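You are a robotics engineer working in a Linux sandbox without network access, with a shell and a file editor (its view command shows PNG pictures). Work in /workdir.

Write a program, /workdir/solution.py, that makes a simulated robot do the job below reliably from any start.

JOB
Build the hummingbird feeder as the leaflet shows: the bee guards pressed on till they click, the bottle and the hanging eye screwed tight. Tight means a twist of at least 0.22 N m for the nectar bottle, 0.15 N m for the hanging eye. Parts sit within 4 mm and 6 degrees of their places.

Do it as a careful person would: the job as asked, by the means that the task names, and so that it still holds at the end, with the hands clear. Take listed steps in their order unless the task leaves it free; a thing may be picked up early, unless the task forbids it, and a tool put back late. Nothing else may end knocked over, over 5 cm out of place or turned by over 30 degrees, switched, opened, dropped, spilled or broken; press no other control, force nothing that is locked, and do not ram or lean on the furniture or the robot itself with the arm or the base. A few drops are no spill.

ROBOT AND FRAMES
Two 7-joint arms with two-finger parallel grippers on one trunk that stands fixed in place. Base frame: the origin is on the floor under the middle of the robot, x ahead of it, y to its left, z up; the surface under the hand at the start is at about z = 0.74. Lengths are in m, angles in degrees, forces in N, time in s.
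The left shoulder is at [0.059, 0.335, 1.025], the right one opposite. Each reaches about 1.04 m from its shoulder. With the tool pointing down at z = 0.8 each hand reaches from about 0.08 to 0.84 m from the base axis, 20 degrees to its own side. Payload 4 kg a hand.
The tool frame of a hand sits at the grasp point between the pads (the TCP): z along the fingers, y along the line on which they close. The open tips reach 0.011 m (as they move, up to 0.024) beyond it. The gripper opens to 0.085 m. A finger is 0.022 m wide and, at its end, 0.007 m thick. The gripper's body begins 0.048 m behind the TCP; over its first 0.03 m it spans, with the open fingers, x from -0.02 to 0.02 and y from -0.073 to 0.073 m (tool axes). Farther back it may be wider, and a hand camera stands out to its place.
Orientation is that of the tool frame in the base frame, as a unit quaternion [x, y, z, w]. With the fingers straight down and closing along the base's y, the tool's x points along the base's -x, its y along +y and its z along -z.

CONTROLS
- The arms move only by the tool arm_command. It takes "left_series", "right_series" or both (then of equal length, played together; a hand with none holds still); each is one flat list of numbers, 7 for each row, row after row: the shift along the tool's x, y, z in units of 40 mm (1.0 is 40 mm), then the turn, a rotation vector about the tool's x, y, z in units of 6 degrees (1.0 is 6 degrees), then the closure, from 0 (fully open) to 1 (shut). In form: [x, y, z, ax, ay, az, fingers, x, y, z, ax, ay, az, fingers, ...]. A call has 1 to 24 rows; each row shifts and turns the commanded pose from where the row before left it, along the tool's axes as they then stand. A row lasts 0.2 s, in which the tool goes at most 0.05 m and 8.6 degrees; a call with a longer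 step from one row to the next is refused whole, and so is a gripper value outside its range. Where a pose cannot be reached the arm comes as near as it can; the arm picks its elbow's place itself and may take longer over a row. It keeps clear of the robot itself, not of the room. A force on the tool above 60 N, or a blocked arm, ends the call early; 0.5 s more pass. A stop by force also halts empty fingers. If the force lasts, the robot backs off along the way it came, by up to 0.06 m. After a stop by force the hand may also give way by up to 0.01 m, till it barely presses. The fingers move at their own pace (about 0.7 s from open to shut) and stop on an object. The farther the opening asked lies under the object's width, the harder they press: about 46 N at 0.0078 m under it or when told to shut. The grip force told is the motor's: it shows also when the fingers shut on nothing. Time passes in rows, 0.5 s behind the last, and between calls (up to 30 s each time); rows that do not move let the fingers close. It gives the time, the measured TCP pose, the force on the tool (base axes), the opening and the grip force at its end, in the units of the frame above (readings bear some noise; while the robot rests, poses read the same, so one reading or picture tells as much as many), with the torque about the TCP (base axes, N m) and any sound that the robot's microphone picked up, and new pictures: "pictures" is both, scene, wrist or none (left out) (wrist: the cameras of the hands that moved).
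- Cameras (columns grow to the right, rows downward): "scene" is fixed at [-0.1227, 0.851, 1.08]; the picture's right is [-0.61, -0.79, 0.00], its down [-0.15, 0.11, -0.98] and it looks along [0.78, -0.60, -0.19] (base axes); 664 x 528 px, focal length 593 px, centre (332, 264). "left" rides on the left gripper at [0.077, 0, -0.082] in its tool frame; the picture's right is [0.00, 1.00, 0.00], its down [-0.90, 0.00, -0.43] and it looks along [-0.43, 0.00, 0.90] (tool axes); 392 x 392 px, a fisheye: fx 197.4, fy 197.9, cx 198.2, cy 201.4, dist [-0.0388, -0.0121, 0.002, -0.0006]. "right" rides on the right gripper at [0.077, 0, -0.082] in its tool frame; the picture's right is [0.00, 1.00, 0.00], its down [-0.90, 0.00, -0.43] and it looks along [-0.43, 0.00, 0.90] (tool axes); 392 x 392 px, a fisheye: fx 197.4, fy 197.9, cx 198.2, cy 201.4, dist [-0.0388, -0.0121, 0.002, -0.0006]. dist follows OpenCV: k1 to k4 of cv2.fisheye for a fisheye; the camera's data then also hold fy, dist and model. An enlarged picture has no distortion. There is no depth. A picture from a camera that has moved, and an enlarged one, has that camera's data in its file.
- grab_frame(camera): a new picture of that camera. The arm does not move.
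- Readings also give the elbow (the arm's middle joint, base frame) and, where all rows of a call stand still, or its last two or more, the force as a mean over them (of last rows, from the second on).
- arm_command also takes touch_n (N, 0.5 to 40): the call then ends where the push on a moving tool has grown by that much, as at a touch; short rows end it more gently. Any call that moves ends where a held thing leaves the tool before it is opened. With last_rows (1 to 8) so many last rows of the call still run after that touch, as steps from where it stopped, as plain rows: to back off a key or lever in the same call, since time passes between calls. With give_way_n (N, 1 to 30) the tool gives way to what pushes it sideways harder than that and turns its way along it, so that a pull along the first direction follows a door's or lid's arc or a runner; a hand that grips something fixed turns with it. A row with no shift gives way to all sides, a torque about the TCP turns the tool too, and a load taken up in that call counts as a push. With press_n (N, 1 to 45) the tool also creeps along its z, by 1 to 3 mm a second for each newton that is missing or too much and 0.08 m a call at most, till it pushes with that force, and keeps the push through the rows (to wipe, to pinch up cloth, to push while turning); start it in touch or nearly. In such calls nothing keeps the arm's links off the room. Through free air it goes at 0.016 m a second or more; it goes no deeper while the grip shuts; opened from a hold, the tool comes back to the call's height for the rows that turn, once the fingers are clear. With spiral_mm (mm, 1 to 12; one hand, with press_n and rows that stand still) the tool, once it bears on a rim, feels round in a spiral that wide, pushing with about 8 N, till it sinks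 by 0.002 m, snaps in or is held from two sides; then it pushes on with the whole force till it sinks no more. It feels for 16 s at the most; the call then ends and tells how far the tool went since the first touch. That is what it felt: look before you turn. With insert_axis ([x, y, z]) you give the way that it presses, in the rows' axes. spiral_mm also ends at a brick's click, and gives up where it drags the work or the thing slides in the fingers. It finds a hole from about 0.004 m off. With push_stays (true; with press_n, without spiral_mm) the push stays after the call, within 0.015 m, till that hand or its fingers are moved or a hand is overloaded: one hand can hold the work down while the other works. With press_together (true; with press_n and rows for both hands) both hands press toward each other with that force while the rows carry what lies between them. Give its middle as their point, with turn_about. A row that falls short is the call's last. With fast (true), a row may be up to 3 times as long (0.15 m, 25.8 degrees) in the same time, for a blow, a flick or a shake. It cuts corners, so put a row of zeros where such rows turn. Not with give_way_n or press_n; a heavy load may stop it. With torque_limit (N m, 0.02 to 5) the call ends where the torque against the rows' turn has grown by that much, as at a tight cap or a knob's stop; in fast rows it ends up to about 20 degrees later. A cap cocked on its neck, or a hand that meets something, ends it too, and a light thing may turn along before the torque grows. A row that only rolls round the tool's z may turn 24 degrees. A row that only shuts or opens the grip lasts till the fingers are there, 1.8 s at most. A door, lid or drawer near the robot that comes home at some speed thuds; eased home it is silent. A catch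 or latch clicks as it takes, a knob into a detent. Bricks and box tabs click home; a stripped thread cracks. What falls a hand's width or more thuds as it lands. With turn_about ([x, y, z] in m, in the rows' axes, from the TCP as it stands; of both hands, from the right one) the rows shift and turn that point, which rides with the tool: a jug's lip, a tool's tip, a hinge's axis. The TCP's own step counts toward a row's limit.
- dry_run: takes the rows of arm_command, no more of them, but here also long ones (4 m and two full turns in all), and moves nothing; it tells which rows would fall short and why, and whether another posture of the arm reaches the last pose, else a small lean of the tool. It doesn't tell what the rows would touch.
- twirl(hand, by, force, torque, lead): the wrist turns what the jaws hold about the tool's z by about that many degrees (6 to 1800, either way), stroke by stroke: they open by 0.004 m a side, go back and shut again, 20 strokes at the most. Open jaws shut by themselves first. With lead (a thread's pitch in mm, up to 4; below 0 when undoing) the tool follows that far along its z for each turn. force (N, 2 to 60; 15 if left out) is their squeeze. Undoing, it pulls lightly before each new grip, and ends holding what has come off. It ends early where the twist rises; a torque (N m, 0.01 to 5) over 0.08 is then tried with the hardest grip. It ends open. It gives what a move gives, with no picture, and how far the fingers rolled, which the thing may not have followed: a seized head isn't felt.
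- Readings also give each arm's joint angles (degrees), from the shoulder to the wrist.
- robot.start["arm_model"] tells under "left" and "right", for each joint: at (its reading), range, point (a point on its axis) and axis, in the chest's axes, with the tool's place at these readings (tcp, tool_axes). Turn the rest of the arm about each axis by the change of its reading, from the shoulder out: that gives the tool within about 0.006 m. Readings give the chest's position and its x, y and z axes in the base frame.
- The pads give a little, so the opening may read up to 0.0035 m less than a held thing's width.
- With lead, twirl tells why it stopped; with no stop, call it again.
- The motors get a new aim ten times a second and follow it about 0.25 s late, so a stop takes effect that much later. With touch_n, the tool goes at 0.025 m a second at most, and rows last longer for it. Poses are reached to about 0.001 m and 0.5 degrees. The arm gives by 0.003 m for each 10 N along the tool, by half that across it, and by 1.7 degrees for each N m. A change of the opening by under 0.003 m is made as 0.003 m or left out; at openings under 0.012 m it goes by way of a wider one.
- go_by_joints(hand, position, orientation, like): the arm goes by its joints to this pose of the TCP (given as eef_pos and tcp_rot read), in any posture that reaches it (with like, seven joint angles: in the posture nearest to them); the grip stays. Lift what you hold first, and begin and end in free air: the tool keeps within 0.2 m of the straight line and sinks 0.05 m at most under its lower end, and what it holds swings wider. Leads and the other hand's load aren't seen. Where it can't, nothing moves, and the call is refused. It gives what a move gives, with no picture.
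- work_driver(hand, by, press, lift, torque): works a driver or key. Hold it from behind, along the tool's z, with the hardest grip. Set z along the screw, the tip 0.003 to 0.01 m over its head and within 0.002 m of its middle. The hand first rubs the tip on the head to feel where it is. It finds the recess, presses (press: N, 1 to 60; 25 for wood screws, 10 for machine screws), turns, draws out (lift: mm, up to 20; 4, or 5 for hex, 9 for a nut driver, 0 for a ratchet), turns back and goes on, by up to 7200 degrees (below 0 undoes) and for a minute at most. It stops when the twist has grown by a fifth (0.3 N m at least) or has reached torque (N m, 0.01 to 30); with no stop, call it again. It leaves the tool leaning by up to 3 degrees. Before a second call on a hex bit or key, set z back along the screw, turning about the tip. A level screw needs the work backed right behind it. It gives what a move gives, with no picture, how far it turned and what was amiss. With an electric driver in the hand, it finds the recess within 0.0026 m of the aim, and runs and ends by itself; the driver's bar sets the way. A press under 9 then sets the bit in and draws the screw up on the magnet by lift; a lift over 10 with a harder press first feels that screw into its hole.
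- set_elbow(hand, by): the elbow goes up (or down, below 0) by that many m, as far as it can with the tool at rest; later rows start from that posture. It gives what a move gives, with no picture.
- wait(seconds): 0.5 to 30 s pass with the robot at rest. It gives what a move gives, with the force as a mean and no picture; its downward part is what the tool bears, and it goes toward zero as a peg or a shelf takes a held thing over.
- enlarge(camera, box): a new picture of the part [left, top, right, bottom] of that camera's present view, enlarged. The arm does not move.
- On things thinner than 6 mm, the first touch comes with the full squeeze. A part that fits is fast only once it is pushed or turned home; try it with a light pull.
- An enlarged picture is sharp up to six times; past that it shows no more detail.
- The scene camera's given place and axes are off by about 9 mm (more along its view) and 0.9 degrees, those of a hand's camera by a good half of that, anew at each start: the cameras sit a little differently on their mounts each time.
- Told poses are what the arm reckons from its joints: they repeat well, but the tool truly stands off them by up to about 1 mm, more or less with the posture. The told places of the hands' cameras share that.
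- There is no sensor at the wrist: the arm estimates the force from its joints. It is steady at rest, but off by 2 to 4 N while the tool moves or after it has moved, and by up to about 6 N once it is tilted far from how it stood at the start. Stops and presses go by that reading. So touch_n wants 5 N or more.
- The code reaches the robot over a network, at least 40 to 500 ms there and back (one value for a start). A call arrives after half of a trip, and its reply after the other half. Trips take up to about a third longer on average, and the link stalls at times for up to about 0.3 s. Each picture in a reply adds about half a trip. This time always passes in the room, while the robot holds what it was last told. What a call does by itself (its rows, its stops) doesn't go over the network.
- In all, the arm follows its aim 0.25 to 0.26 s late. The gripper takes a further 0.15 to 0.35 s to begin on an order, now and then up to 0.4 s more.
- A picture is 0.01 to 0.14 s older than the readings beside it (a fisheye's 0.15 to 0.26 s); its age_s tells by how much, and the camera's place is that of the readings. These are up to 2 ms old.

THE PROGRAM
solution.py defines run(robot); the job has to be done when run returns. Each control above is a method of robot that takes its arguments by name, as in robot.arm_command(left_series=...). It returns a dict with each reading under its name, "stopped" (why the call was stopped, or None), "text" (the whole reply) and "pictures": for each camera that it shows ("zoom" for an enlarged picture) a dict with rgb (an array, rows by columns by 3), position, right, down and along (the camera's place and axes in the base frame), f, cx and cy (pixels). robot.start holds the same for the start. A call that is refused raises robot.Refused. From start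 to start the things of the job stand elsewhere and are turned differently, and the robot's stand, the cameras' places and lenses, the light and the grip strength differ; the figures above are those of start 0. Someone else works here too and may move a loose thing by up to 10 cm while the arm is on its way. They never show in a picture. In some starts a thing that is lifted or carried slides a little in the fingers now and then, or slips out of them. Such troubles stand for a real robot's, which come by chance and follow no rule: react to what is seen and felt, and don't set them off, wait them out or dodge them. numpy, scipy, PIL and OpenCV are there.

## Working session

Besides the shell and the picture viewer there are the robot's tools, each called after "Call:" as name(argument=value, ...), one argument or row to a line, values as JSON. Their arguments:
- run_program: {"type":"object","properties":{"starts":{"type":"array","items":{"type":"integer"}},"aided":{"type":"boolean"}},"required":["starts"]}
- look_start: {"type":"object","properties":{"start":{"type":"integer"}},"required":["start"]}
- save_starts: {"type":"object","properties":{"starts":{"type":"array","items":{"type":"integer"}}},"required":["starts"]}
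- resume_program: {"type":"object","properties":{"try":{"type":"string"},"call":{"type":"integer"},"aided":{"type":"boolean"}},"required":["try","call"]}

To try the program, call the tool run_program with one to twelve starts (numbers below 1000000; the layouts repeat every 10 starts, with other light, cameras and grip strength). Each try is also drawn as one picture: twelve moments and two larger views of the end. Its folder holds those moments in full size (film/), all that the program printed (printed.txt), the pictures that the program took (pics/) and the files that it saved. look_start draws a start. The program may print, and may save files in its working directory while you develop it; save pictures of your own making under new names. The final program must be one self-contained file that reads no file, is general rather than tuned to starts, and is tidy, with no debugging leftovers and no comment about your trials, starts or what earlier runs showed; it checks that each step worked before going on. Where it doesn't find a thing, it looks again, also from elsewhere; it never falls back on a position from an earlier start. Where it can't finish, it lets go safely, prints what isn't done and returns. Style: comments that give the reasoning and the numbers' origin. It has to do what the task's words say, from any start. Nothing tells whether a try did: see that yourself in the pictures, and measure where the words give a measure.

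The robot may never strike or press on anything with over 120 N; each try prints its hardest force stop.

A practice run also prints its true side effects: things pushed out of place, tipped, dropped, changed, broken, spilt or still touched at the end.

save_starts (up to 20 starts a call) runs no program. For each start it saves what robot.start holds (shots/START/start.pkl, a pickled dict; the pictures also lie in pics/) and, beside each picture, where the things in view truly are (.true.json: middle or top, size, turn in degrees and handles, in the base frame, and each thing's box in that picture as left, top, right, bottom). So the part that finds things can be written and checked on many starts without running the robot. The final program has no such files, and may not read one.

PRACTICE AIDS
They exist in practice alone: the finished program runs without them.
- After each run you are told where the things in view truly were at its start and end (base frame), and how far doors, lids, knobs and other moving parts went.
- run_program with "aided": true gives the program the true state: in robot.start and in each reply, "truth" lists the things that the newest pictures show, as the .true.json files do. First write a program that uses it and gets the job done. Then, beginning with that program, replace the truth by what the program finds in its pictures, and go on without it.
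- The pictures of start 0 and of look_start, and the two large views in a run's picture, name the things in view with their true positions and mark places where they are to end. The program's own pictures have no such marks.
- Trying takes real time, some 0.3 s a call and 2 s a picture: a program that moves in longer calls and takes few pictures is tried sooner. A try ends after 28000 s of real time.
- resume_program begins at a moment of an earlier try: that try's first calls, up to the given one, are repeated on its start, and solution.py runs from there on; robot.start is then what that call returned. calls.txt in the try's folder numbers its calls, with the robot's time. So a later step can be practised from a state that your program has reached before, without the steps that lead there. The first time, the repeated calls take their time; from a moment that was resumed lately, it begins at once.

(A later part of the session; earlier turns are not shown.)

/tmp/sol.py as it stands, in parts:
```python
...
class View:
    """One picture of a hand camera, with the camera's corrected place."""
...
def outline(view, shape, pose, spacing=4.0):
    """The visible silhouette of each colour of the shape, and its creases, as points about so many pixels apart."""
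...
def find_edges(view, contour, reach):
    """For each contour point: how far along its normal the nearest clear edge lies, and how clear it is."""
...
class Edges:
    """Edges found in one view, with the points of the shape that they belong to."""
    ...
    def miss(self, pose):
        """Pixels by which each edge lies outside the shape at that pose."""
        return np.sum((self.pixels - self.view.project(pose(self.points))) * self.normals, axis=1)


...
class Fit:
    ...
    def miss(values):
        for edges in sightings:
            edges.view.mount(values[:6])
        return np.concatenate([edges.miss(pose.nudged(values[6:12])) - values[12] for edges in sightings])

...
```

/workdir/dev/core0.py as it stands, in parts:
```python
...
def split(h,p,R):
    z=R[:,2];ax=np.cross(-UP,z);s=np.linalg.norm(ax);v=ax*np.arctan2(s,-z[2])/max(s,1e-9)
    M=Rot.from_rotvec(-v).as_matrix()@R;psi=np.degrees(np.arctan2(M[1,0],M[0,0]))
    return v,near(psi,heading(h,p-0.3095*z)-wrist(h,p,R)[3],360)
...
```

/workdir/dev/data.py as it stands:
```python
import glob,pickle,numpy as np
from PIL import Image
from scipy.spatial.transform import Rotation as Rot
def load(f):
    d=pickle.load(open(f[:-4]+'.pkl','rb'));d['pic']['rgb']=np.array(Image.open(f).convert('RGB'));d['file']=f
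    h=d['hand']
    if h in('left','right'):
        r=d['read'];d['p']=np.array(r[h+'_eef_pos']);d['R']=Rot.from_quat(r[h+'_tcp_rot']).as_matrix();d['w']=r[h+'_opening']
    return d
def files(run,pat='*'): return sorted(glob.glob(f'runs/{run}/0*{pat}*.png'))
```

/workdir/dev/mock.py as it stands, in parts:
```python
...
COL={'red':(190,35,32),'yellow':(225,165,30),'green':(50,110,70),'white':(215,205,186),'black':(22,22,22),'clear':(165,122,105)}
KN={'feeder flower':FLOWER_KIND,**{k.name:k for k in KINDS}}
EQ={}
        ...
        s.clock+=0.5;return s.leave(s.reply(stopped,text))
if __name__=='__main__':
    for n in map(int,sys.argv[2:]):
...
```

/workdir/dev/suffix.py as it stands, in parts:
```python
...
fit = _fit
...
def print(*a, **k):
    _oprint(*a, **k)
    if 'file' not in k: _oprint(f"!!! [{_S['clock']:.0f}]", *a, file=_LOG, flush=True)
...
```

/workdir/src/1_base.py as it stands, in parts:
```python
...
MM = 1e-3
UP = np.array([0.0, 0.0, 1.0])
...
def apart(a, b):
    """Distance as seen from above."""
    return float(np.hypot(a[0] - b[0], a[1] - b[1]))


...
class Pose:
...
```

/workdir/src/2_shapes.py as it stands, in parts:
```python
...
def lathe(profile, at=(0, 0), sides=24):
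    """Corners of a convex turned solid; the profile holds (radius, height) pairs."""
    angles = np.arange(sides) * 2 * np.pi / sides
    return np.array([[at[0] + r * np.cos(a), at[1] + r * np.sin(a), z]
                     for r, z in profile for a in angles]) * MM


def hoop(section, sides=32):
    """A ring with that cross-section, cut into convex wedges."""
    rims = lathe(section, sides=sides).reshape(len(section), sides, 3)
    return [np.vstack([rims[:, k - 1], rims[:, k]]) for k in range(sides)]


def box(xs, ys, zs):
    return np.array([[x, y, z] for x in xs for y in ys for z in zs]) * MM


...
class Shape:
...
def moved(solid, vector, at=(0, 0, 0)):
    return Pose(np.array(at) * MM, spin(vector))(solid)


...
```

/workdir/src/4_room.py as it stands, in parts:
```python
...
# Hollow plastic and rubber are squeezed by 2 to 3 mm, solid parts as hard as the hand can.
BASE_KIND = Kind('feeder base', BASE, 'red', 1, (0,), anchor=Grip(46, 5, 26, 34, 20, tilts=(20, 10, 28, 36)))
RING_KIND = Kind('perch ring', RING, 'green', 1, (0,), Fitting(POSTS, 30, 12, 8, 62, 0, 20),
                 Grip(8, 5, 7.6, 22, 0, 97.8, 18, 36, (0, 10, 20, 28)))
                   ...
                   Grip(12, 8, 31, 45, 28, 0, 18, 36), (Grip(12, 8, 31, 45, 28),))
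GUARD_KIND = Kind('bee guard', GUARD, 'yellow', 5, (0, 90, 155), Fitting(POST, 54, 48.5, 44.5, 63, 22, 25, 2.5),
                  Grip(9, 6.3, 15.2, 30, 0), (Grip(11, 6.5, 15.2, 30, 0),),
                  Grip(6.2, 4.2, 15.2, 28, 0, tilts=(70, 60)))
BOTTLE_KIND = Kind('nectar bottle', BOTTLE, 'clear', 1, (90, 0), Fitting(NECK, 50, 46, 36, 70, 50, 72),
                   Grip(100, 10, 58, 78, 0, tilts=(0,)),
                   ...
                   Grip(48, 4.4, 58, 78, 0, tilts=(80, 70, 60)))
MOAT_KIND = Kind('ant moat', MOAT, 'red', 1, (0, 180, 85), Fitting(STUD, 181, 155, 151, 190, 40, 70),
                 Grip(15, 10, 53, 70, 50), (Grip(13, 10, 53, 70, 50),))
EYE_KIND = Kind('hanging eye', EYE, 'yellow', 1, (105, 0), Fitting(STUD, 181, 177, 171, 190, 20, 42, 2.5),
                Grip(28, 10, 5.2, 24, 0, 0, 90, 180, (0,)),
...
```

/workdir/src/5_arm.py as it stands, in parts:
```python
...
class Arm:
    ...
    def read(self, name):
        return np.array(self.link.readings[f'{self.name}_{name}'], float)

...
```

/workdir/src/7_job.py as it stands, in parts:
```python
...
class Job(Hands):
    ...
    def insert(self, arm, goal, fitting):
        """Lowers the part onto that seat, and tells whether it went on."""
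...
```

```bash
cd /workdir; cat src/3_vision.py
```

```text
# ------------------------------------------------------------------ vision

class View:
    """One picture of a hand camera, with the camera's corrected place."""

    def __init__(self, picture, tool, opening, mount):
        self.picture, self.tool, self.opening = picture, tool, opening
        self.size = np.array(picture['rgb'].shape[1::-1])
        self.focal = np.array([picture['f'], picture.get('fy', picture['f'])])
        self.middle = np.array([picture['cx'], picture['cy']])
        self.lens = picture['dist'] if picture.get('model') == 'fisheye' else None
        self.mount(mount)
        self.smooth = cv2.GaussianBlur(picture['rgb'].astype(np.float32), (0, 0), 0.8)
        # Ratios of the channels hardly change in the hand's shadow. The 4 keeps noise in the dark small.
        log = np.log(self.smooth + 4)
        self.redness = log[..., 0] - log[..., 1]
        self.yellowness = log[..., 1] - log[..., 2]
        self.tints = {}

    def mount(self, error):
        """Corrects the told place of the camera by a shift and a turn in the tool's axes."""
        told = np.array([self.picture[name] for name in ('right', 'down', 'along')])
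        self.eye = self.picture['position'] + self.tool.R @ error[:3]
        self.axes = told @ spin(self.tool.R @ error[3:]).T

    @cached_property
    def hidden(self):
        """Mask of what the hand covers, and of the dark corners round a fisheye picture."""
        mask = self.paint([box(*ranges) for ranges in hand_boxes(self.opening)], self.tool, 1)
        if self.lens is not None:
            columns, rows = np.meshgrid(*map(np.arange, self.size))
            mask[np.hypot(columns - self.middle[0], rows - self.middle[1]) > 1.03 * self.focal[0]] = 1
        return mask

    def project(self, points):
        d = (np.asarray(points) - self.eye) @ self.axes.T
        if self.lens is None:
            return d[..., :2] / np.maximum(d[..., 2:], 0.005) * self.focal + self.middle
        side = np.linalg.norm(d[..., :2], axis=-1, keepdims=True) + 1e-12
        angle = np.arctan2(side, d[..., 2:])
        bent = angle * np.polyval([*self.lens[::-1], 1], angle ** 2)
        return d[..., :2] / side * bent * self.focal + self.middle

    def meet(self, pixel, height):
        """Where the ray through that pixel reaches that height."""
        flat = (np.asarray(pixel, float) - self.middle) / self.focal
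        if self.lens is not None:
            flat = cv2.fisheye.undistortPoints(flat.reshape(1, 1, 2), np.eye(3), np.array(self.lens))[0, 0]
        ray = flat @ self.axes[:2] + self.axes[2]
        return self.eye + ray * (height - self.eye[2]) / min(ray[2], -1e-3)

    def scale(self, point):
        """Pixels per metre at that point."""
        step = self.project([point, point + self.axes[0] * MM, point + self.axes[1] * MM])
        return float(np.linalg.norm(step[1:] - step[0], axis=1).mean() / MM)

    def tint(self, colour):
        """How well each pixel fits that colour: about 0 on wood, about 1 on the part."""
        if colour not in self.tints:
            # (redness, yellowness): wood (0.21, 0.48), white (0.05, 0.1), red (over 0.8, 0.05),
            # yellow and brass (0.3, over 1), green (under -0.2, 0.4), the bottle's wall (0.3, 0.15).
            a, b, rgb = self.redness, self.yellowness, self.smooth
            tint = {
                'red': lambda: (a - 0.4 * b - 0.15) / 0.5,
                'yellow': lambda: (b + 1.5 * np.minimum(a, 0) - 0.58) / 0.5,
                'green': lambda: (0.15 - a) / 0.35,
                'white': lambda: (0.44 - np.hypot(a - 0.05, b - 0.08)) / 0.3 * ramp(rgb[..., 2], 25, 45),
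                'black': lambda: np.log(100 / (rgb[..., 0] + 8)) / 0.7,
                'clear': lambda: (0.42 - b) / 0.2,
                'wood': lambda: (0.24 - np.hypot(a - 0.22, (b - 0.52) * 0.8)) / 0.1,
                'shade': lambda: np.log(rgb @ [0.5, 1, 1] + 50) / 0.1,
            }[colour]().astype(np.float32)
            self.tints[colour] = tint if colour in ('shade', 'black') else np.clip(tint, -0.2, 1.6)
        return self.tints[colour]

    def patches(self, colour):
        """Masks of the connected patches that are clearly of that colour."""
        a, b = self.redness, self.yellowness
        mask = {
            'red': lambda: self.tint('red') > 0.7,
            'yellow': lambda: self.tint('yellow') > 0.5,
            'green': lambda: (a < -0.02) & (b > 0.25),
            'white': lambda: (self.tint('white') > 0.85) & (a < 0.15) & (self.smooth[..., 0] > 60),
            'black': lambda: (self.tint('black') > 0.6) & (np.abs(a) < 0.25) & (b < 0.36),
            'clear': lambda: (b < 0.3) & (a > 0.14) & (a < 0.7),
        }[colour]() & (self.hidden == 0)
        mask = mask.astype(np.uint8)
        if colour == 'clear':   # the blurred rim of every red thing has this colour too
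            mask = cv2.morphologyEx(mask, cv2.MORPH_OPEN, np.ones((4, 4), np.uint8))
        count, labels, stats, _ = cv2.connectedComponentsWithStats(cv2.dilate(mask, np.ones((3, 3), np.uint8)))
        return [(labels == k) & (mask > 0) for k in range(1, count) if stats[k, cv2.CC_STAT_AREA] >= 45]

    def paint(self, solids, pose, grow=0):
        """Mask of the solids at that pose, grown by so many pixels."""
        mask = np.zeros(self.size[::-1], np.uint8)
        for solid in solids:
            hull = cv2.convexHull(np.clip(self.project(pose(solid)) * 16, -1e5, 1e5).astype(np.int32))
            cv2.fillConvexPoly(mask, hull, 1, shift=4)
        return cv2.dilate(mask, np.ones((2 * grow + 1,) * 2, np.uint8)) if grow else mask

    def hide(self, shape, pose):
        """Leaves a part in the fingers out of all later searches in this picture."""
        own = np.any([self.tint(colour) > 0.3 for colour in shape.solids], axis=0)
        self.hidden |= cv2.dilate(self.paint(shape.pieces, pose, 3) & own, np.ones((5, 5), np.uint8))

    def sees(self, pixels):
        """Whether these pixels lie in the picture and are not hidden by the hand."""
        inside = np.all((pixels > 2) & (pixels < self.size - 3), axis=-1)
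        return inside & (pick(self.hidden, pixels) == 0)


def pick(image, pixels):
    """The image's values at the nearest pixels."""
    column = np.clip(np.rint(pixels[..., 0]).astype(int), 0, image.shape[1] - 1)
    row = np.clip(np.rint(pixels[..., 1]).astype(int), 0, image.shape[0] - 1)
    return image[row, column]


@dataclass
class Contour:
    colour: str
    points: np.ndarray     # in the part's frame
    pixels: np.ndarray
    normals: np.ndarray    # in the picture, pointing out of the part

    def __getitem__(self, keep):
        return Contour(self.colour, self.points[keep], self.pixels[keep], self.normals[keep])


def outline(view, shape, pose, spacing=4.0):
    """The visible silhouette of each colour of the shape, and its creases, as points about so many pixels apart."""
    groups = [(colour, solids, True) for colour, solids in shape.solids.items()]
    if shape.creases:
        groups.append(('shade', [lathe([(r, z)], (x, y), 32) for x, y, z, r in shape.creases], False))
    contours = []
    for colour, solids, merge in groups:
        ends = []
        for solid in solids:
            order = cv2.convexHull(view.project(pose(solid)).astype(np.float32), returnPoints=False)[:, 0]
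            ends.append(np.stack([solid[order], solid[np.roll(order, -1)]], axis=1))
        ends = np.concatenate(ends)
        sides = np.diff(view.project(pose(ends)), axis=1)[:, 0]
        length = np.clip(np.linalg.norm(sides, axis=1), 1e-6, 500)
        run = np.cumsum(length)
        along = np.arange(spacing / 2, run[-1], spacing)
        side = np.searchsorted(run, along)
        share = ((run[side] - along) / length[side])[:, None]
        points = ends[side, 0] * share + ends[side, 1] * (1 - share)
        normals = sides[side, ::-1] * [1, -1] / length[side, None]
        contour = Contour(colour, points, view.project(pose(points)), normals)
        keep = view.sees(contour.pixels)
        if merge and len(solids) > 1:
            keep &= pick(view.paint(solids, pose), contour.pixels + 1.6 * normals) == 0
        if keep.any():
            contours.append(contour[keep])
    return contours


def drop(view, contour, pixels, gap):
    """How clearly the contour's colour ends at these pixels, from 0 to 1; a crease counts either way round."""
    tint, step = view.tint(contour.colour), gap * contour.normals[:, None]
    change = pick(tint, pixels - step) - pick(tint, pixels + step)
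    return np.clip(np.abs(change) if contour.colour == 'shade' else change, 0, 1)


def slide(view, contours, reach):
    """The shift in the picture, up to so many pixels, at which the contours fit best, and how well."""
    every = max(1, sum(len(c.pixels) for c in contours) // 150)
    thin = [c[::every] for c in contours]
    shift = np.zeros(2)
    while True:   # from coarse to fine
        gap = max(1.2, reach / 10)
        steps = np.arange(-int(reach / gap), int(reach / gap) + 1) * gap
        shifts = np.stack(np.meshgrid(steps, steps), axis=-1).reshape(-1, 2)
        score = np.concatenate([drop(view, c, c.pixels[:, None] + shift + shifts, max(gap, 1.5)) for c in thin]).mean(0)
        best = np.argmax(score - 0.02 * np.linalg.norm(shifts, axis=1) / max(reach, 1))
        shift, reach = shift + shifts[best], 2 * gap
        if gap < 1.6:
            return shift, score[best]


def find_edges(view, contour, reach):
    """For each contour point: how far along its normal the nearest clear edge lies, and how clear it is."""
    steps = np.arange(-np.ceil(reach) - 2, np.ceil(reach) + 3)
    where = (contour.pixels[:, None] + steps[:, None] * contour.normals[:, None]).astype(np.float32)
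    profile = cv2.remap(view.tint(contour.colour), where[..., 0], where[..., 1], cv2.INTER_LINEAR,
                        borderMode=cv2.BORDER_REPLICATE)
    fall, steps = profile[:, :-2] - profile[:, 2:], steps[1:-1]
    if contour.colour == 'shade':
        fall = np.abs(fall)
    peak = (fall[:, 1:-1] >= fall[:, :-2]) & (fall[:, 1:-1] >= fall[:, 2:])
    merit = peak * np.sqrt(np.maximum(fall[:, 1:-1], 0)) * np.exp(-0.5 * (steps[1:-1] / reach) ** 2)
    best = 1 + np.argmax(merit, axis=1)
    left, top, right = (fall[np.arange(len(fall)), best + k] for k in (-1, 0, 1))
    offset = steps[best] + np.clip(0.5 * (right - left) / np.maximum(2 * top - left - right, 1e-3), -1, 1)
    return offset, ramp(top, 0.12, 0.45) * (top >= np.maximum(left, right))


@dataclass
class Edges:
    """Edges found in one view, with the points of the shape that they belong to."""
    view: View
    points: np.ndarray
    pixels: np.ndarray
    normals: np.ndarray
    weight: np.ndarray

    def miss(self, pose):
        """Pixels by which each edge lies outside the shape at that pose."""
        return np.sum((self.pixels - self.view.project(pose(self.points))) * self.normals, axis=1)


def gather(view, contours, found):
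    """Joins the contours with the (offset, weight) found for each."""
    return Edges(view, np.concatenate([c.points for c in contours]),
                 np.concatenate([c.pixels + offset[:, None] * c.normals for c, (offset, _) in zip(contours, found)]),
                 np.concatenate([c.normals for c in contours]), np.concatenate([weight for _, weight in found]))


def settle(miss, weight, spread, start, tolerance):
    """Robust least squares: the values near zero, within their spreads, for which miss(values) is least.

    Neighbouring edge points err together, so all of them count as 25 readings good to half a pixel.
    """
    values, free = np.array(start, float), np.flatnonzero(spread)
    base = miss(values)
    slopes = np.stack([(miss(values + 0.01 * spread * (np.arange(len(spread)) == k)) - base) / 0.01
                       for k in free], axis=1)
    change = np.zeros(len(free))
    for round_ in range(5):
        left = base + slopes @ change
        trust = weight / (1 + (left / (tolerance * (3 if round_ < 2 else 1))) ** 2) ** 2 * 100 / len(weight)
        change = np.linalg.solve(slopes.T @ (slopes * trust[:, None]) + np.eye(len(free)),
                                 -slopes.T @ (base * trust) - values[free] / spread[free])
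    values[free] += change * spread[free]
    return values


@dataclass
class Fit:
    pose: Pose
    support: float = 0.0   # share of the visible outline on which an edge was found
    seen: int = 0          # points of the outline that are in view
    edges: Edges = None


def fit(view, shape, guess, reach, turns=(0,), spread=None):
    """Fits the shape to the picture, up to reach from the guess and trying these turns about the vertical.

    spread tells how freely it may shift and turn (base axes). By default it keeps its height and lean.
    """
    if spread is None:
        spread = [0.02, 0.02, 0, 0, 0, 15 if shape.period or guess.lean > 20 else 0]
    spread = np.append(spread, 0.7)   # last: pixels by which blur fattens the whole outline
    scale = view.scale(guess(shape.middle))
    tried = []
    for turn in turns:
        pose = guess.turned(UP * turn, guess(shape.middle))
        contours = outline(view, shape, pose, 6.0)
        if contours:
            tried.append((*slide(view, contours, reach * scale), pose, contours))
    if not tried:
        return Fit(guess)
    shift, _, start, contours = max(tried, key=lambda entry: entry[1])
    edges = gather(view, contours, [(c.normals @ shift, np.ones(len(c.pixels))) for c in contours])
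    values = np.zeros(7)
    # A part that may turn can be off by some degrees yet, which moves its far ends most.
    first = 2.5 + (0.07 * np.ptp(edges.pixels, axis=0).max() / 2 if spread[3:6].any() else 0)
    for search in (None, first, (first + 2) / 2, 2.0):
        if search:
            contours = outline(view, shape, start.nudged(values))
            if not contours:
                return Fit(guess)
            edges = gather(view, contours, [find_edges(view, c, search) for c in contours])
        values = settle(lambda v: edges.miss(start.nudged(v)) - v[6], edges.weight, spread, values,
                        search / 2 if search else 100)
    pose = start.nudged(values)
    close = np.abs(edges.miss(pose) - values[6]) < max(1.2, 0.35 * MM * scale)
    return Fit(pose, float(np.mean(close * edges.weight)), len(close), edges)


def calibrate(sightings, pose, mount):
    """The camera's mount error and the part's pose that explain the edges in all views of one upright part."""
    # The mounts are off by some 5 mm and half a degree; the part stands on the table.
    spread = np.array([0.006] * 3 + [0.7] * 3 + [0.02, 0.02, 0, 0, 0, 10, 0.7])

    def miss(values):
        for edges in sightings:
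            edges.view.mount(values[:6])
        return np.concatenate([edges.miss(pose.nudged(values[6:12])) - values[12] for edges in sightings])

    weight = np.concatenate([edges.weight for edges in sightings]) * len(sightings)
    values = np.append(mount, np.zeros(7))
    for tolerance in (100, 3, 1):
        values = settle(miss, weight, spread, values, tolerance)
    return values[:6], pose.nudged(values[6:12]), float(np.median(np.abs(miss(values))))
```

```bash
cd /workdir; cat dev/vt.py; cat src/2_shapes.py; ls runs/012_start50/pics | sed -n 1,6p
```

```text
import sys;sys.path.insert(0,'/workdir/dev')
from data import *
exec(''.join(open(f).read() for f in sorted(glob.glob('/workdir/src/[1234]_*.py'))))
import time
def mkview(f,mount=np.zeros(6)):
    d=load(f);v=View(d['pic'],Pose(d['p'],d['R']),d['w'],np.array(mount));v.d=d;return v
def truthof(v,name):
    T=[t for t in v.d['truth'] if t['name']==name]
    return min(T,key=lambda t:np.linalg.norm(v.project(np.array(t['centre']))-196))
def draw(v,items,k=2,text=''):
    im=cv2.resize(v.picture['rgb'],None,fx=k,fy=k,interpolation=cv2.INTER_CUBIC)
    hid=cv2.resize(v.hidden,None,fx=k,fy=k,interpolation=cv2.INTER_NEAREST)
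    cs,_=cv2.findContours(hid,cv2.RETR_LIST,cv2.CHAIN_APPROX_NONE);cv2.drawContours(im,cs,-1,(255,0,255),1)
    for shape,pose in items:
        for c in outline(v,shape,pose,3.0):
            for u in c.pixels: cv2.circle(im,tuple(int(x) for x in (u+0.5)*k*16-8),12,(0,255,255) if c.colour!='shade' else (0,120,255),-1,cv2.LINE_AA,4)
    cv2.putText(im,text,(4,18),0,0.3*k,(255,255,255),1)
    return im
def sheet(ims,cols,out='/tmp/m1.png',w=None):
    if w: ims=[cv2.resize(i,(w,w),interpolation=cv2.INTER_AREA) for i in ims]
    ims=list(ims)
    while len(ims)%cols: ims.append(np.zeros_like(ims[0]))
    Image.fromarray(np.vstack([np.hstack(ims[i:i+cols]) for i in range(0,len(ims),cols)])).save(out)
# ------------------------------------------------------------------ shapes
# Sizes in mm, measured on close pictures of the parts. A part's frame has its
# origin in the middle of its foot and z along its axis, as it sits on the feeder.

def lathe(profile, at=(0, 0), sides=24):
    """Corners of a convex turned solid; the profile holds (radius, height) pairs."""
    angles = np.arange(sides) * 2 * np.pi / sides
    return np.array([[at[0] + r * np.cos(a), at[1] + r * np.sin(a), z]
                     for r, z in profile for a in angles]) * MM


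def hoop(section, sides=32):
    """A ring with that cross-section, cut into convex wedges."""
    rims = lathe(section, sides=sides).reshape(len(section), sides, 3)
    return [np.vstack([rims[:, k - 1], rims[:, k]]) for k in range(sides)]


def box(xs, ys, zs):
    return np.array([[x, y, z] for x in xs for y in ys for z in zs]) * MM


def tube(radius, middle, height):
    """Cross-section of a round tube, for hoop()."""
    return [(middle + radius * np.cos(a), height + radius * np.sin(a)) for a in np.arange(12) * np.pi / 6]


def fives(radius):
    """Five places on a circle, the first one on the x axis."""
    return [radius * level(72 * k)[:2] for k in range(5)]


@dataclass
class Shape:
    solids: dict                                  # colour -> convex solids of that colour
    creases: list = field(default_factory=list)   # (x, y, z, radius): rims that show only by their shading
    period: float = 0                             # it looks the same after this turn; 0 if it is round

    @cached_property
    def pieces(self):
        return [solid for solids in self.solids.values() for solid in solids]

    @cached_property
    def corners(self):
        return np.vstack(self.pieces)

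    @cached_property
    def middle(self):
        heights = self.corners[:, 2] if self.solids else np.array(self.creases)[:, 2] * MM
        return UP * (heights.min() + heights.max()) / 2

    @cached_property
    def radius(self):
        return float(np.linalg.norm(self.corners - self.middle, axis=1).max())

    def resting(self, middle, floor, lean=0, yaw=0):
        """Its pose on a floor of that height, with its middle over that point and its axis leaning towards the yaw."""
        return self.lying_as(spin(UP * yaw) @ spin((0, lean, 0)), middle, floor)

    def lying_as(self, R, middle, floor):
        return Pose((middle - R @ self.middle) * FLAT + UP * (floor - (self.corners @ R[2]).min()), R)


def moved(solid, vector, at=(0, 0, 0)):
    return Pose(np.array(at) * MM, spin(vector))(solid)


TABLE = 0.74
DECK, DECK_RADIUS, POST_CIRCLE, RING_RADIUS = 0.030, 0.066, 0.046, 0.102

# What the parts go over, with heights counted from the table.
POST = Shape({}, [(0, 0, 54, 3.0), (0, 0, 52.7, 3.9)])
NECK = Shape({}, [(0, 0, 50, 10.9), (0, 0, 50, 8.2)])
STUD = Shape({'yellow': [lathe([(3, 171), (3, 180), (2.4, 181)], sides=16)]})
POSTS = Shape({}, [(*at, 54, 3.0) for at in fives(46)] + NECK.creases, 72)

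BASE = Shape({'red': [lathe([(72, 0), (73.9, 4), (73.9, 8)], sides=64), lathe([(13, 30), (13, 50)]),
                      lathe([(66, 8), (66, 26), (65, 29), (62, 30)], sides=64)]
              + [lathe([(4, 30), (4, 54)], at, 12) for at in fives(46)]},
             POSTS.creases, 72)
RING = Shape({'green': [lathe([(72.7, 0), (72.7, 14)], sides=48)] + hoop(tube(3.8, 97.8, 8), 40)
              + [moved(box((70, 97), (-4, 4), (4, 10)), UP * 72 * k) for k in range(5)]}, period=72)
GASKET = Shape({'black': hoop([(13.8, 0), (19.9, 0), (19.9, 6), (13.8, 6)])})
FLOWER = Shape({'white': [lathe([(9.6, 0), (9.6, 10)]), lathe([(15.4, 10.2), (12, 14)], sides=40)]
                + [lathe([(8.7, 11.15), (8.7, 14)], at) for at in fives(7.57)]}, [(0, 0, 14, 4.4)], 72)
DOME = lathe([(7.6, 0), (7.6, 10.3), (7.1, 12), (4.3, 14), (1.5, 15)])
GUARD = Shape({'yellow': [DOME], 'shade': [DOME]})   # its glossy rim loses its colour, but not its edge
CAP = Shape({'red': [lathe([(18.8, 115)], sides=32)]})   # all that shows clearly of a standing bottle
COLLAR = lathe([(22, 0), (22, 15.8)])
BOTTLE = Shape({'red': [COLLAR],
                'clear': [COLLAR, lathe([(12.7, 15.8), (29, 43.6), (29, 107.6), (27, 112), (20.5, 115)], sides=32)],
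                'yellow': [lathe([(3, 115), (3, 145)], sides=12)]})
MOAT = Shape({'red': [lathe([(25, 0), (26.8, 20)], sides=40)]}, [(0, 0, 20, 23.65), (0, 0, 20, 7.95), (0, 0, 20, 3.6)])
NUT = lathe([(10.6, 0), (10.6, 9.3), (3, 14.6)])
EYE = Shape({'yellow': [NUT] + [moved(wedge, (0, 90, 0), (0, 0, 28)) for wedge in hoop(tube(2.6, 12.35, 0), 24)],
             'shade': [NUT]}, period=180)


def fingertip(opening):
    """How far the tips stand beyond the TCP; the fingers swing on links 57 mm long."""
    return np.sqrt(0.05715 ** 2 - (min(opening, 0.086) / 2 - 0.0049) ** 2) - 0.0326


def hand_boxes(opening):
    """The fingers, their links and the palm at that opening, as (x, y, z) ranges in mm in the tool's frame."""
    y, z = opening / 2 / MM, fingertip(opening) / MM
    finger = [((-11, 11), (y + 0.5, y + 7.5), (z - 38, z)),
              ((-13.5, 13.5), (y + 7, y + 14), (z - 40, z - 13)),
              ((-19.5, 19.5), (y + 2, y + 31), (-50, z - 38))]
    wide = 64 + y / 4.7
    return (finger + [(xs, (-ys[1], -ys[0]), zs) for xs, ys, zs in finger]
            + [((-20, 20), (-wide, wide), (-95, -48)), ((-37, 37), (-43, 43), (-145, -78))])


# Out of the camera's sight: the camera with its bracket, the plug opposite, and the wrist.
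WRIST_BOXES = [((55, 99), (-22, 22), (-110, -66)), ((-66, -30), (-25, 25), (-140, -85)),
               ((30, 87), (-45, 45), (-185, -110)), ((-48, 48), (-48, 48), (-340, -145))]


@lru_cache
def hand_points(opening_mm):
    """Points about 8 mm apart on the surface of the hand and wrist, in the tool's frame."""
    clouds = []
    for ranges in hand_boxes(opening_mm * MM) + WRIST_BOXES:
        grid = np.stack(np.meshgrid(*[np.linspace(a, b, 2 + int((b - a) / 9)) for a, b in ranges]), -1).reshape(-1, 3)
        clouds.append(grid[np.any((grid == grid.min(axis=0)) | (grid == grid.max(axis=0)), axis=1)])
    return np.vstack(clouds) * MM


000_left.json
000_left.png
000_right.json
000_right.png
000_scene.json
000_scene.png
```

```bash
cd /workdir; cat > dev/rf.py <<'E'
"""Replay tools for the fits of real runs."""
import sys,glob,json,pickle,os,time
from PIL import Image
exec(''.join(open(f).read() for f in sorted(glob.glob('/workdir/src/[1234]_*.py'))))
def records(run,start):
    out=[]
    with open(f'/workdir/runs/{run}_start{start}/fits.pkl','rb') as f:
        while True:
            try: r=pickle.load(f)
            except Exception: break
            r['dir']=f'/workdir/runs/{run}_start{start}';r['start']=start;out.append(r)
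    return out
def picture(d,n):
    f=[x for x in glob.glob(f'{d}/pics/{n+1:03d}_*.png') if 'scene' not in x][0]
    j=json.load(open(f[:-4]+'.json'));j['rgb']=np.array(Image.open(f).convert('RGB'))
    for k in ('position','right','down','along'): j[k]=np.array(j[k])
    return j
def view_of(r,hidden=True):
    v=View(picture(r['dir'],r['n']),Pose(*r['tool']),r['opening'],np.zeros(6))
    v.eye,v.axes=r['eye'],r['axes']
    if hidden and r['hidden'] is not None:
        v.hidden=np.unpackbits(r['hidden'])[:v.size[0]*v.size[1]].reshape(v.size[::-1]).astype(np.uint8)
    return v
def draw(v,items,k=1.5,text=''):
    im=cv2.resize(v.picture['rgb'],None,fx=k,fy=k,interpolation=cv2.INTER_CUBIC)
    hid=cv2.resize(v.hidden,im.shape[1::-1],interpolation=cv2.INTER_NEAREST)
    cs,_=cv2.findContours(hid,cv2.RETR_LIST,cv2.CHAIN_APPROX_NONE);cv2.drawContours(im,cs,-1,(255,0,255),1)
    for shape,pose in items:
        for c in outline(v,shape,pose,4.0):
            off,w=find_edges(v,c,2.0)
            for u,o,ww in zip(c.pixels,off,w):
                col=(0,255,255) if abs(o)<1.5 and ww>0.5 else (0,0,255) if ww<0.5 else (255,128,0)
                cv2.circle(im,tuple(int(x) for x in (u+0.5)*k*16-8),14,col,-1,cv2.LINE_AA,4)
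    cv2.putText(im,text,(4,18),0,0.5,(255,255,255),1)
    return im
def sheet(ims,cols,out='/tmp/m1.png',w=None):
    w=w or max(i.shape[1] for i in ims)
    ims=[cv2.resize(i,(w,w),interpolation=cv2.INTER_AREA) for i in ims]
    while len(ims)%cols: ims.append(np.zeros_like(ims[0]))
    Image.fromarray(np.vstack([np.hstack(ims[i:i+cols]) for i in range(0,len(ims),cols)])).save(out)
TRUE={'BASE':'feeder base','POSTS':'feeder base','NECK':'feeder base','STUD':'nectar bottle','RING':'perch ring','GASKET':'gasket','FLOWER':'feeder flower','GUARD':'bee guard','CAP':'nectar bottle','BOTTLE':'nectar bottle','MOAT':'ant moat','EYE':'hanging eye'}
def true_of(r,point=None,name=None):
    T=[t for t in r['truth'] or [] if t['name']==(name or TRUE.get(r['shape']))]
    p=Pose(*r['pose']).p if point is None else point
    return min(T,key=lambda t:apart(np.array(t['centre']),p)) if T else None
if __name__=='__main__':
    # rf.py run cols w start:n[:SHAPE] ...
    ims=[];cache={}
    for a in sys.argv[4:]:
        s,n,*sh=a.split(':')
        if s not in cache: cache[s]=records(sys.argv[1],s)
        R=[r for r in cache[s] if r['n']==int(n) and (not sh or r['shape']==sh[0])]
        if not R:
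            ims.append(picture(f'/workdir/runs/{sys.argv[1]}_start{s}',int(n))['rgb']);continue
        r=max(R,key=lambda r:r['support'])
        ims.append(draw(view_of(r),[(globals()[r['shape']],Pose(*r['pose']))],text=f"{a} {r['shape']} {r['support']:.2f}"))
    sheet(ims,int(sys.argv[2]),w=int(sys.argv[3]))
E
export OMP_NUM_THREADS=1 OPENBLAS_NUM_THREADS=1; python3 dev/rf.py 012 2 640 50:218 50:245 50:100:RING 50:222
```

```text
Traceback (most recent call last):
  File "/workdir/dev/rf.py", line 56, in <module>
    ims.append(draw(view_of(r),[(globals()[r['shape']],Pose(*r['pose']))],text=f"{a} {r['shape']} {r['support']:.2f}"))
                    ~~~~~~~^^^
  File "/workdir/dev/rf.py", line 19, in view_of
    v=View(picture(r['dir'],r['n']),Pose(*r['tool']),r['opening'],np.zeros(6))
           ~~~~~~~^^^^^^^^^^^^^^^^^
  File "/workdir/dev/rf.py", line 14, in picture
    f=[x for x in glob.glob(f'{d}/pics/{n+1:03d}_*.png') if 'scene' not in x][0]
      ~~~~~~~~~~~~~~~~~~~~~~~~~~~~~~~~~~~~~~~~~~~~~~~~~~~~~~~~~~~~~~~~~~~~~~~^^^
IndexError: list index out of range
```

View /tmp/m1.png

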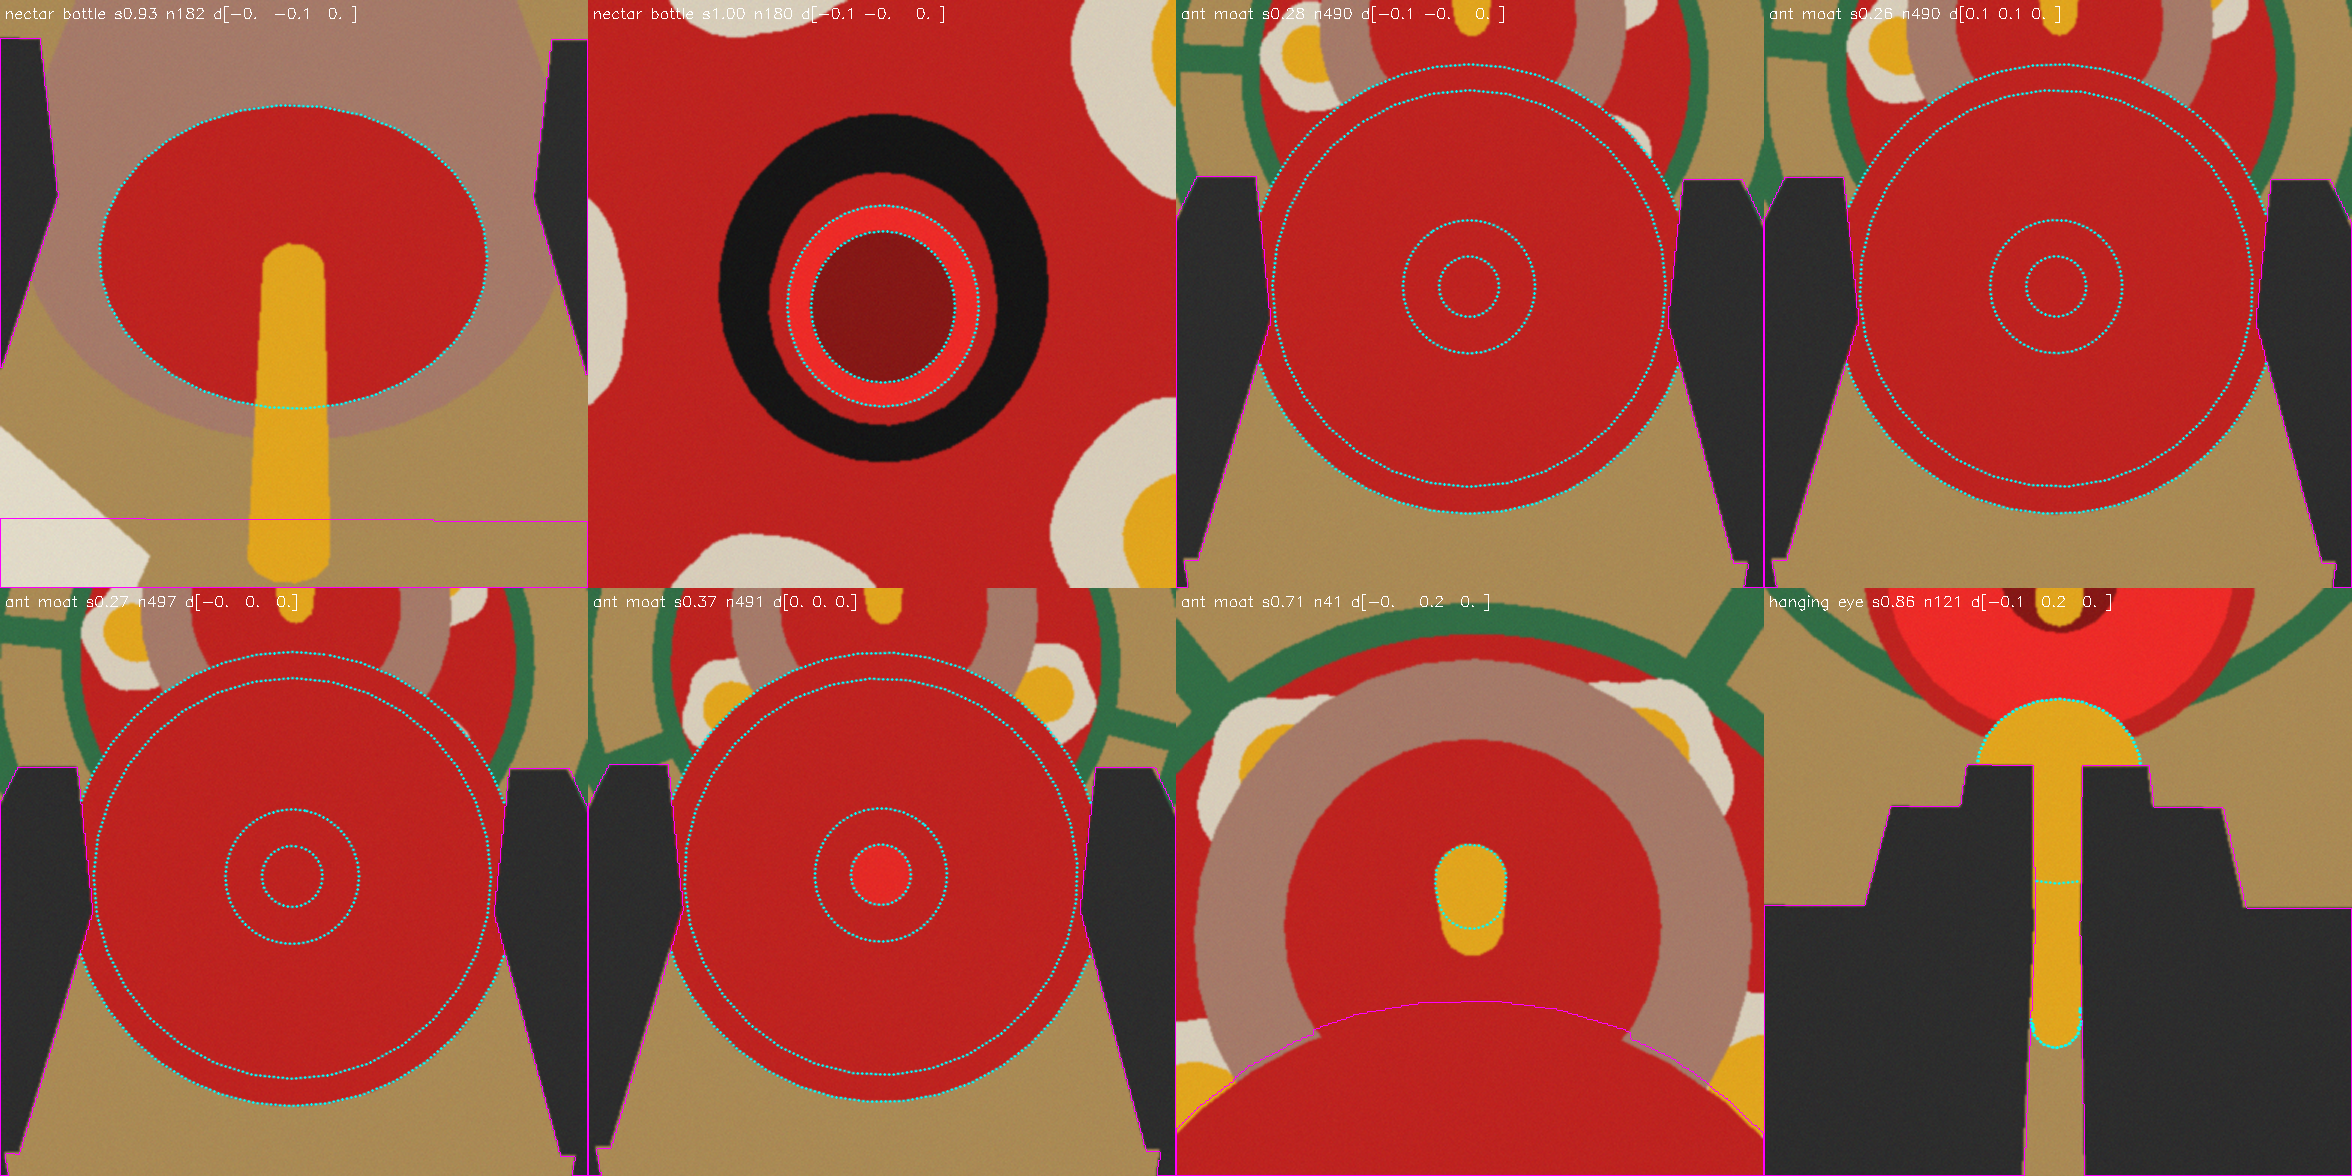

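```bash
cd /workdir; ls runs/012_start50/pics | grep png | tr '\n' ' ' | cut -c1-1500; echo; ls runs/012_start50/pics | grep -c png; ls runs/012_start50; sed -n 1,12p runs/012_start50/calls.txt | cut -c1-200; cat runs/012_start50/pics/$(ls runs/012_start50/pics | grep json | tail -1) | cut -c1-600
```

```text
000_left.png 000_right.png 000_scene.png 005_zoom.png 006_zoom.png 007_zoom.png 008_zoom.png 009_left.png 010_zoom.png 011_zoom.png 012_zoom.png 013_zoom.png 014_right.png 015_zoom.png 019_zoom.png 023_zoom.png 028_zoom.png 031_zoom.png 037_zoom.png 038_zoom.png 039_zoom.png 040_zoom.png 041_left.png 042_zoom.png 046_zoom.png 050_zoom.png 055_zoom.png 058_zoom.png 064_left.png 065_left.png 079_left.png 080_left.png 093_zoom.png 094_zoom.png 095_left.png 098_left.png 099_left.png 105_left.png 106_left.png 107_left.png 119_zoom.png 120_zoom.png 124_zoom.png 134_zoom.png 137_left.png 138_zoom.png 144_left.png 145_zoom.png 146_zoom.png 155_zoom.png 162_zoom.png 163_zoom.png 166_left.png 167_zoom.png 173_left.png 174_zoom.png 175_zoom.png 184_zoom.png 185_zoom.png 188_left.png 189_zoom.png 195_left.png 196_zoom.png 197_zoom.png 206_left.png 207_zoom.png 210_left.png 211_zoom.png 217_left.png 218_zoom.png 219_zoom.png 229_left.png 230_zoom.png 231_zoom.png 239_left.png 240_zoom.png 244_left.png 245_zoom.png 251_zoom.png 254_zoom.png 255_zoom.png 258_zoom.png 261_zoom.png 262_zoom.png 266_zoom.png 269_zoom.png 270_zoom.png 280_zoom.png 283_zoom.png 284_zoom.png 285_zoom.png 286_left.png 289_left.png 290_zoom.png 300_left.png 301_zoom.png 302_left.png 305_left.png 306_zoom.png 313_left.png 314_zoom.png 315_zoom.png 323_zoom.png 324_zoom.png 328_left.png 329_zoom.png 334_zoom.png 335_zoom.png 336_zoom.png 345_zoom.png 346_zoom.png 349_left.png 350_zoom.png 355_left.png 356_zoom.png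 35

180
calls.txt
film
film.png
fits.pkl
log.txt
pics
printed.txt
solution.py
state_0049_fit_ring.pkl
state_0078_fit_ring.pkl
state_0100_fit_gasket.pkl
state_0138_fit_flower.pkl
state_0158_fit_flower.pkl
state_0178_fit_flower.pkl
state_0209_fit_flower.pkl
state_0251_fit_flower.pkl
state_0266_fit_flower.pkl
state_0287_fit_flower.pkl
state_0307_fit_guard.pkl
state_0331_fit_guard.pkl
state_0353_fit_guard.pkl
state_0388_fit_guard.pkl
state_0411_fit_guard.pkl
state_0431_fit_bottle.pkl
state_0500_fit_moat.pkl
state_0526_fit_eye.pkl
state_0545_fit_eye.pkl
1 7.4 s go_by_joints
2 17.3 s go_by_joints
3 17.6 s enlarge
4 17.9 s enlarge
5 18.2 s enlarge
6 18.7 s enlarge
7 19.0 s grab_frame
8 19.4 s enlarge
9 19.7 s enlarge
10 20.1 s enlarge
11 20.4 s enlarge
12 20.8 s grab_frame
{"position": [0.716, 0.3383, 1.0316], "right": [0.9975, -0.0707, 0.003], "down": [-0.0649, -0.8982, 0.4349], "along": [-0.028, -0.434, -0.9005], "f": 409.0, "cx": 191.9, "cy": 279.3, "age_s": 0.159}
```

```bash
cd /workdir; python3 - <<'E'
import re
s=open('dev/rf.py').read()
s=s.replace("""    f=[x for x in glob.glob(f'{d}/pics/{n+1:03d}_*.png') if 'scene' not in x][0]
""","""    f=index(d)[n]
""").replace("def picture(d,n):","""@lru_cache
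def index(d):
    calls=[int(l.split()[0]) for l in open(d+'/calls.txt') if l.split()[-1] in ('enlarge','grab_frame')]
    files=sorted((x for x in glob.glob(d+'/pics/*.png') if '/000_' not in x),key=lambda x:int(os.path.basename(x).split('_')[0]))
    assert len(calls)==len(files),(len(calls),len(files))
    return dict(zip(calls,files))
def picture(d,n):""")
open('dev/rf.py','w').write(s)
E
export OMP_NUM_THREADS=1 OPENBLAS_NUM_THREADS=1; rm /tmp/m1.png; python3 dev/rf.py 012 2 640 50:218 50:245 50:100:RING 50:222
```

```text
(no output)
```

View /tmp/m1.png

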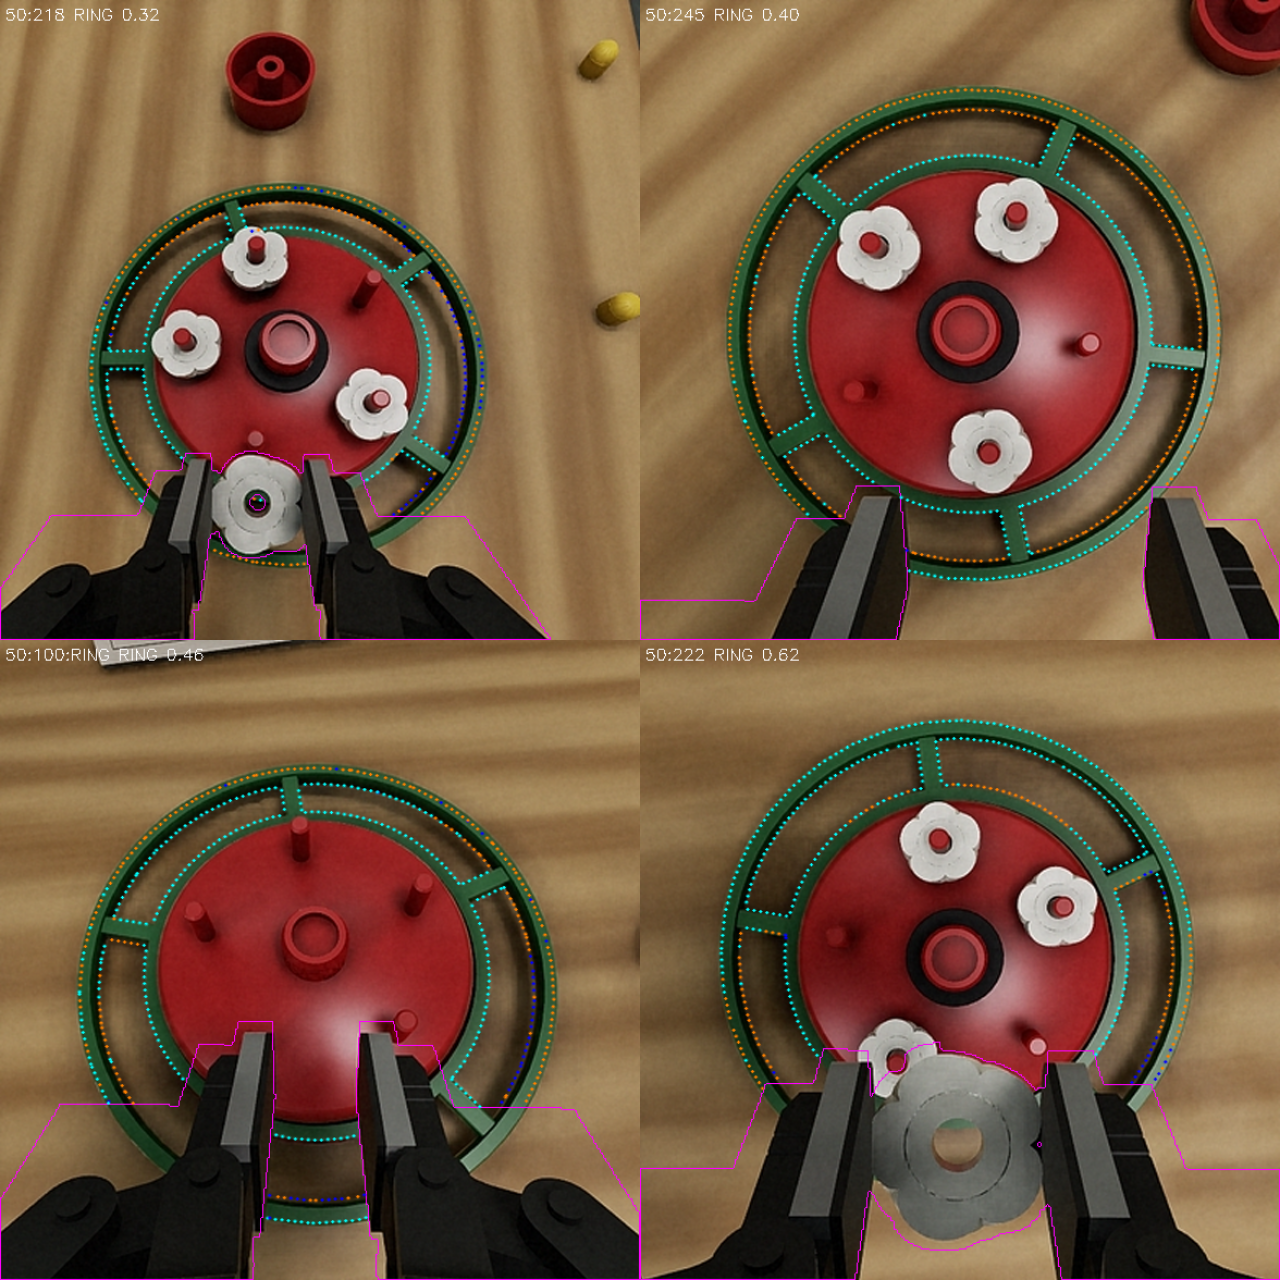

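```bash
cd /workdir; cat > dev/t_ring.py <<'E'
import sys;sys.path.insert(0,'/workdir/dev')
from rf import *
from scipy.optimize import least_squares
def ring(p):
    r1,z1,ri,ro,za,zb,sw,sa,sb=p
    return Shape({'green': [lathe([(r1, 0), (r1, z1)], sides=48)] + hoop([(ri,za),(ro,za),(ro,zb),(ri,zb)], 40)
              + [moved(box((70, 97), (-sw, sw), (sa, sb)), UP * 72 * k) for k in range(5)]}, period=72)
R=[]
for s in range(50,58):
    rr=[r for r in records('012',s) if r['shape']=='RING' and r['hidden'] is not None and 'locate' in r['chain'] and r['seen']>380]
    R+=rr[::max(1,len(rr)//3)][:3]
V=[view_of(r) for r in R];P=[Pose(*r['pose']) for r in R]
p=np.array([72.7,14,95.5,102,3,13,4,4,10.])
for it in range(4):
    sh=ring(p);F=[fit(v,sh,q,0.002) for v,q in zip(V,P)];P=[f.pose for f in F]
    print(p.round(2),np.mean([f.support for f in F]).round(3),np.min([f.support for f in F]).round(3))
    A=[];b=[]
    for f in F:
        e=f.edges;pts=e.points/MM;rad=np.hypot(*pts[:,:2].T);m=e.miss(f.pose)
        u=np.c_[pts[:,:2]/rad[:,None],0*rad]
        def d(vec): return (m-Edges(e.view,e.points+vec*MM,e.pixels,e.normals,e.weight).miss(f.pose))
        dr,dz=d(u),d(UP+0*u)
        hub=np.abs(rad-p[0])<0.3;i=np.abs(rad-p[2])<0.35;o=np.abs(rad-p[3])<0.35;rim=i|o;sp=~(hub|rim)
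        az=np.degrees(np.arctan2(pts[:,1],pts[:,0]));a0=np.round(az/72)*72;t=np.c_[-np.sin(np.radians(a0)),np.cos(np.radians(a0)),0*az]*np.sign(az-a0)[:,None]
        J=np.c_[dr*hub,dz*hub*pts[:,2]/p[1],dr*i,dr*o,dz*rim*(pts[:,2]<8),dz*rim*(pts[:,2]>8),d(t)*sp,dz*sp*(pts[:,2]<7),dz*sp*(pts[:,2]>7)]
        w=e.weight/(1+(m/1.5)**2);A.append(J*w[:,None]);b.append(m*w)
    A=np.vstack(A);b=np.concatenate(b)
    p+=np.linalg.solve(A.T@A+np.eye(9)*3,A.T@b)
E
export OMP_NUM_THREADS=1 OPENBLAS_NUM_THREADS=1; time python3 dev/t_ring.py
```

```text
[ 72.7  14.   95.5 102.    3.   13.    4.    4.   10. ] 0.727 0.603
[ 72.9   13.02  95.44 101.73   6.23  11.61   4.12   6.    10.52] 0.937 0.804
[ 72.98  12.72  95.39 101.69   6.97  11.33   4.29   7.43  10.39] 0.958 0.838
[ 73.01  12.64  95.34 101.68   7.27  11.26   4.32   7.43  10.66] 0.962 0.842
real	0m2.446s
user	0m2.264s
sys	0m0.132s
```

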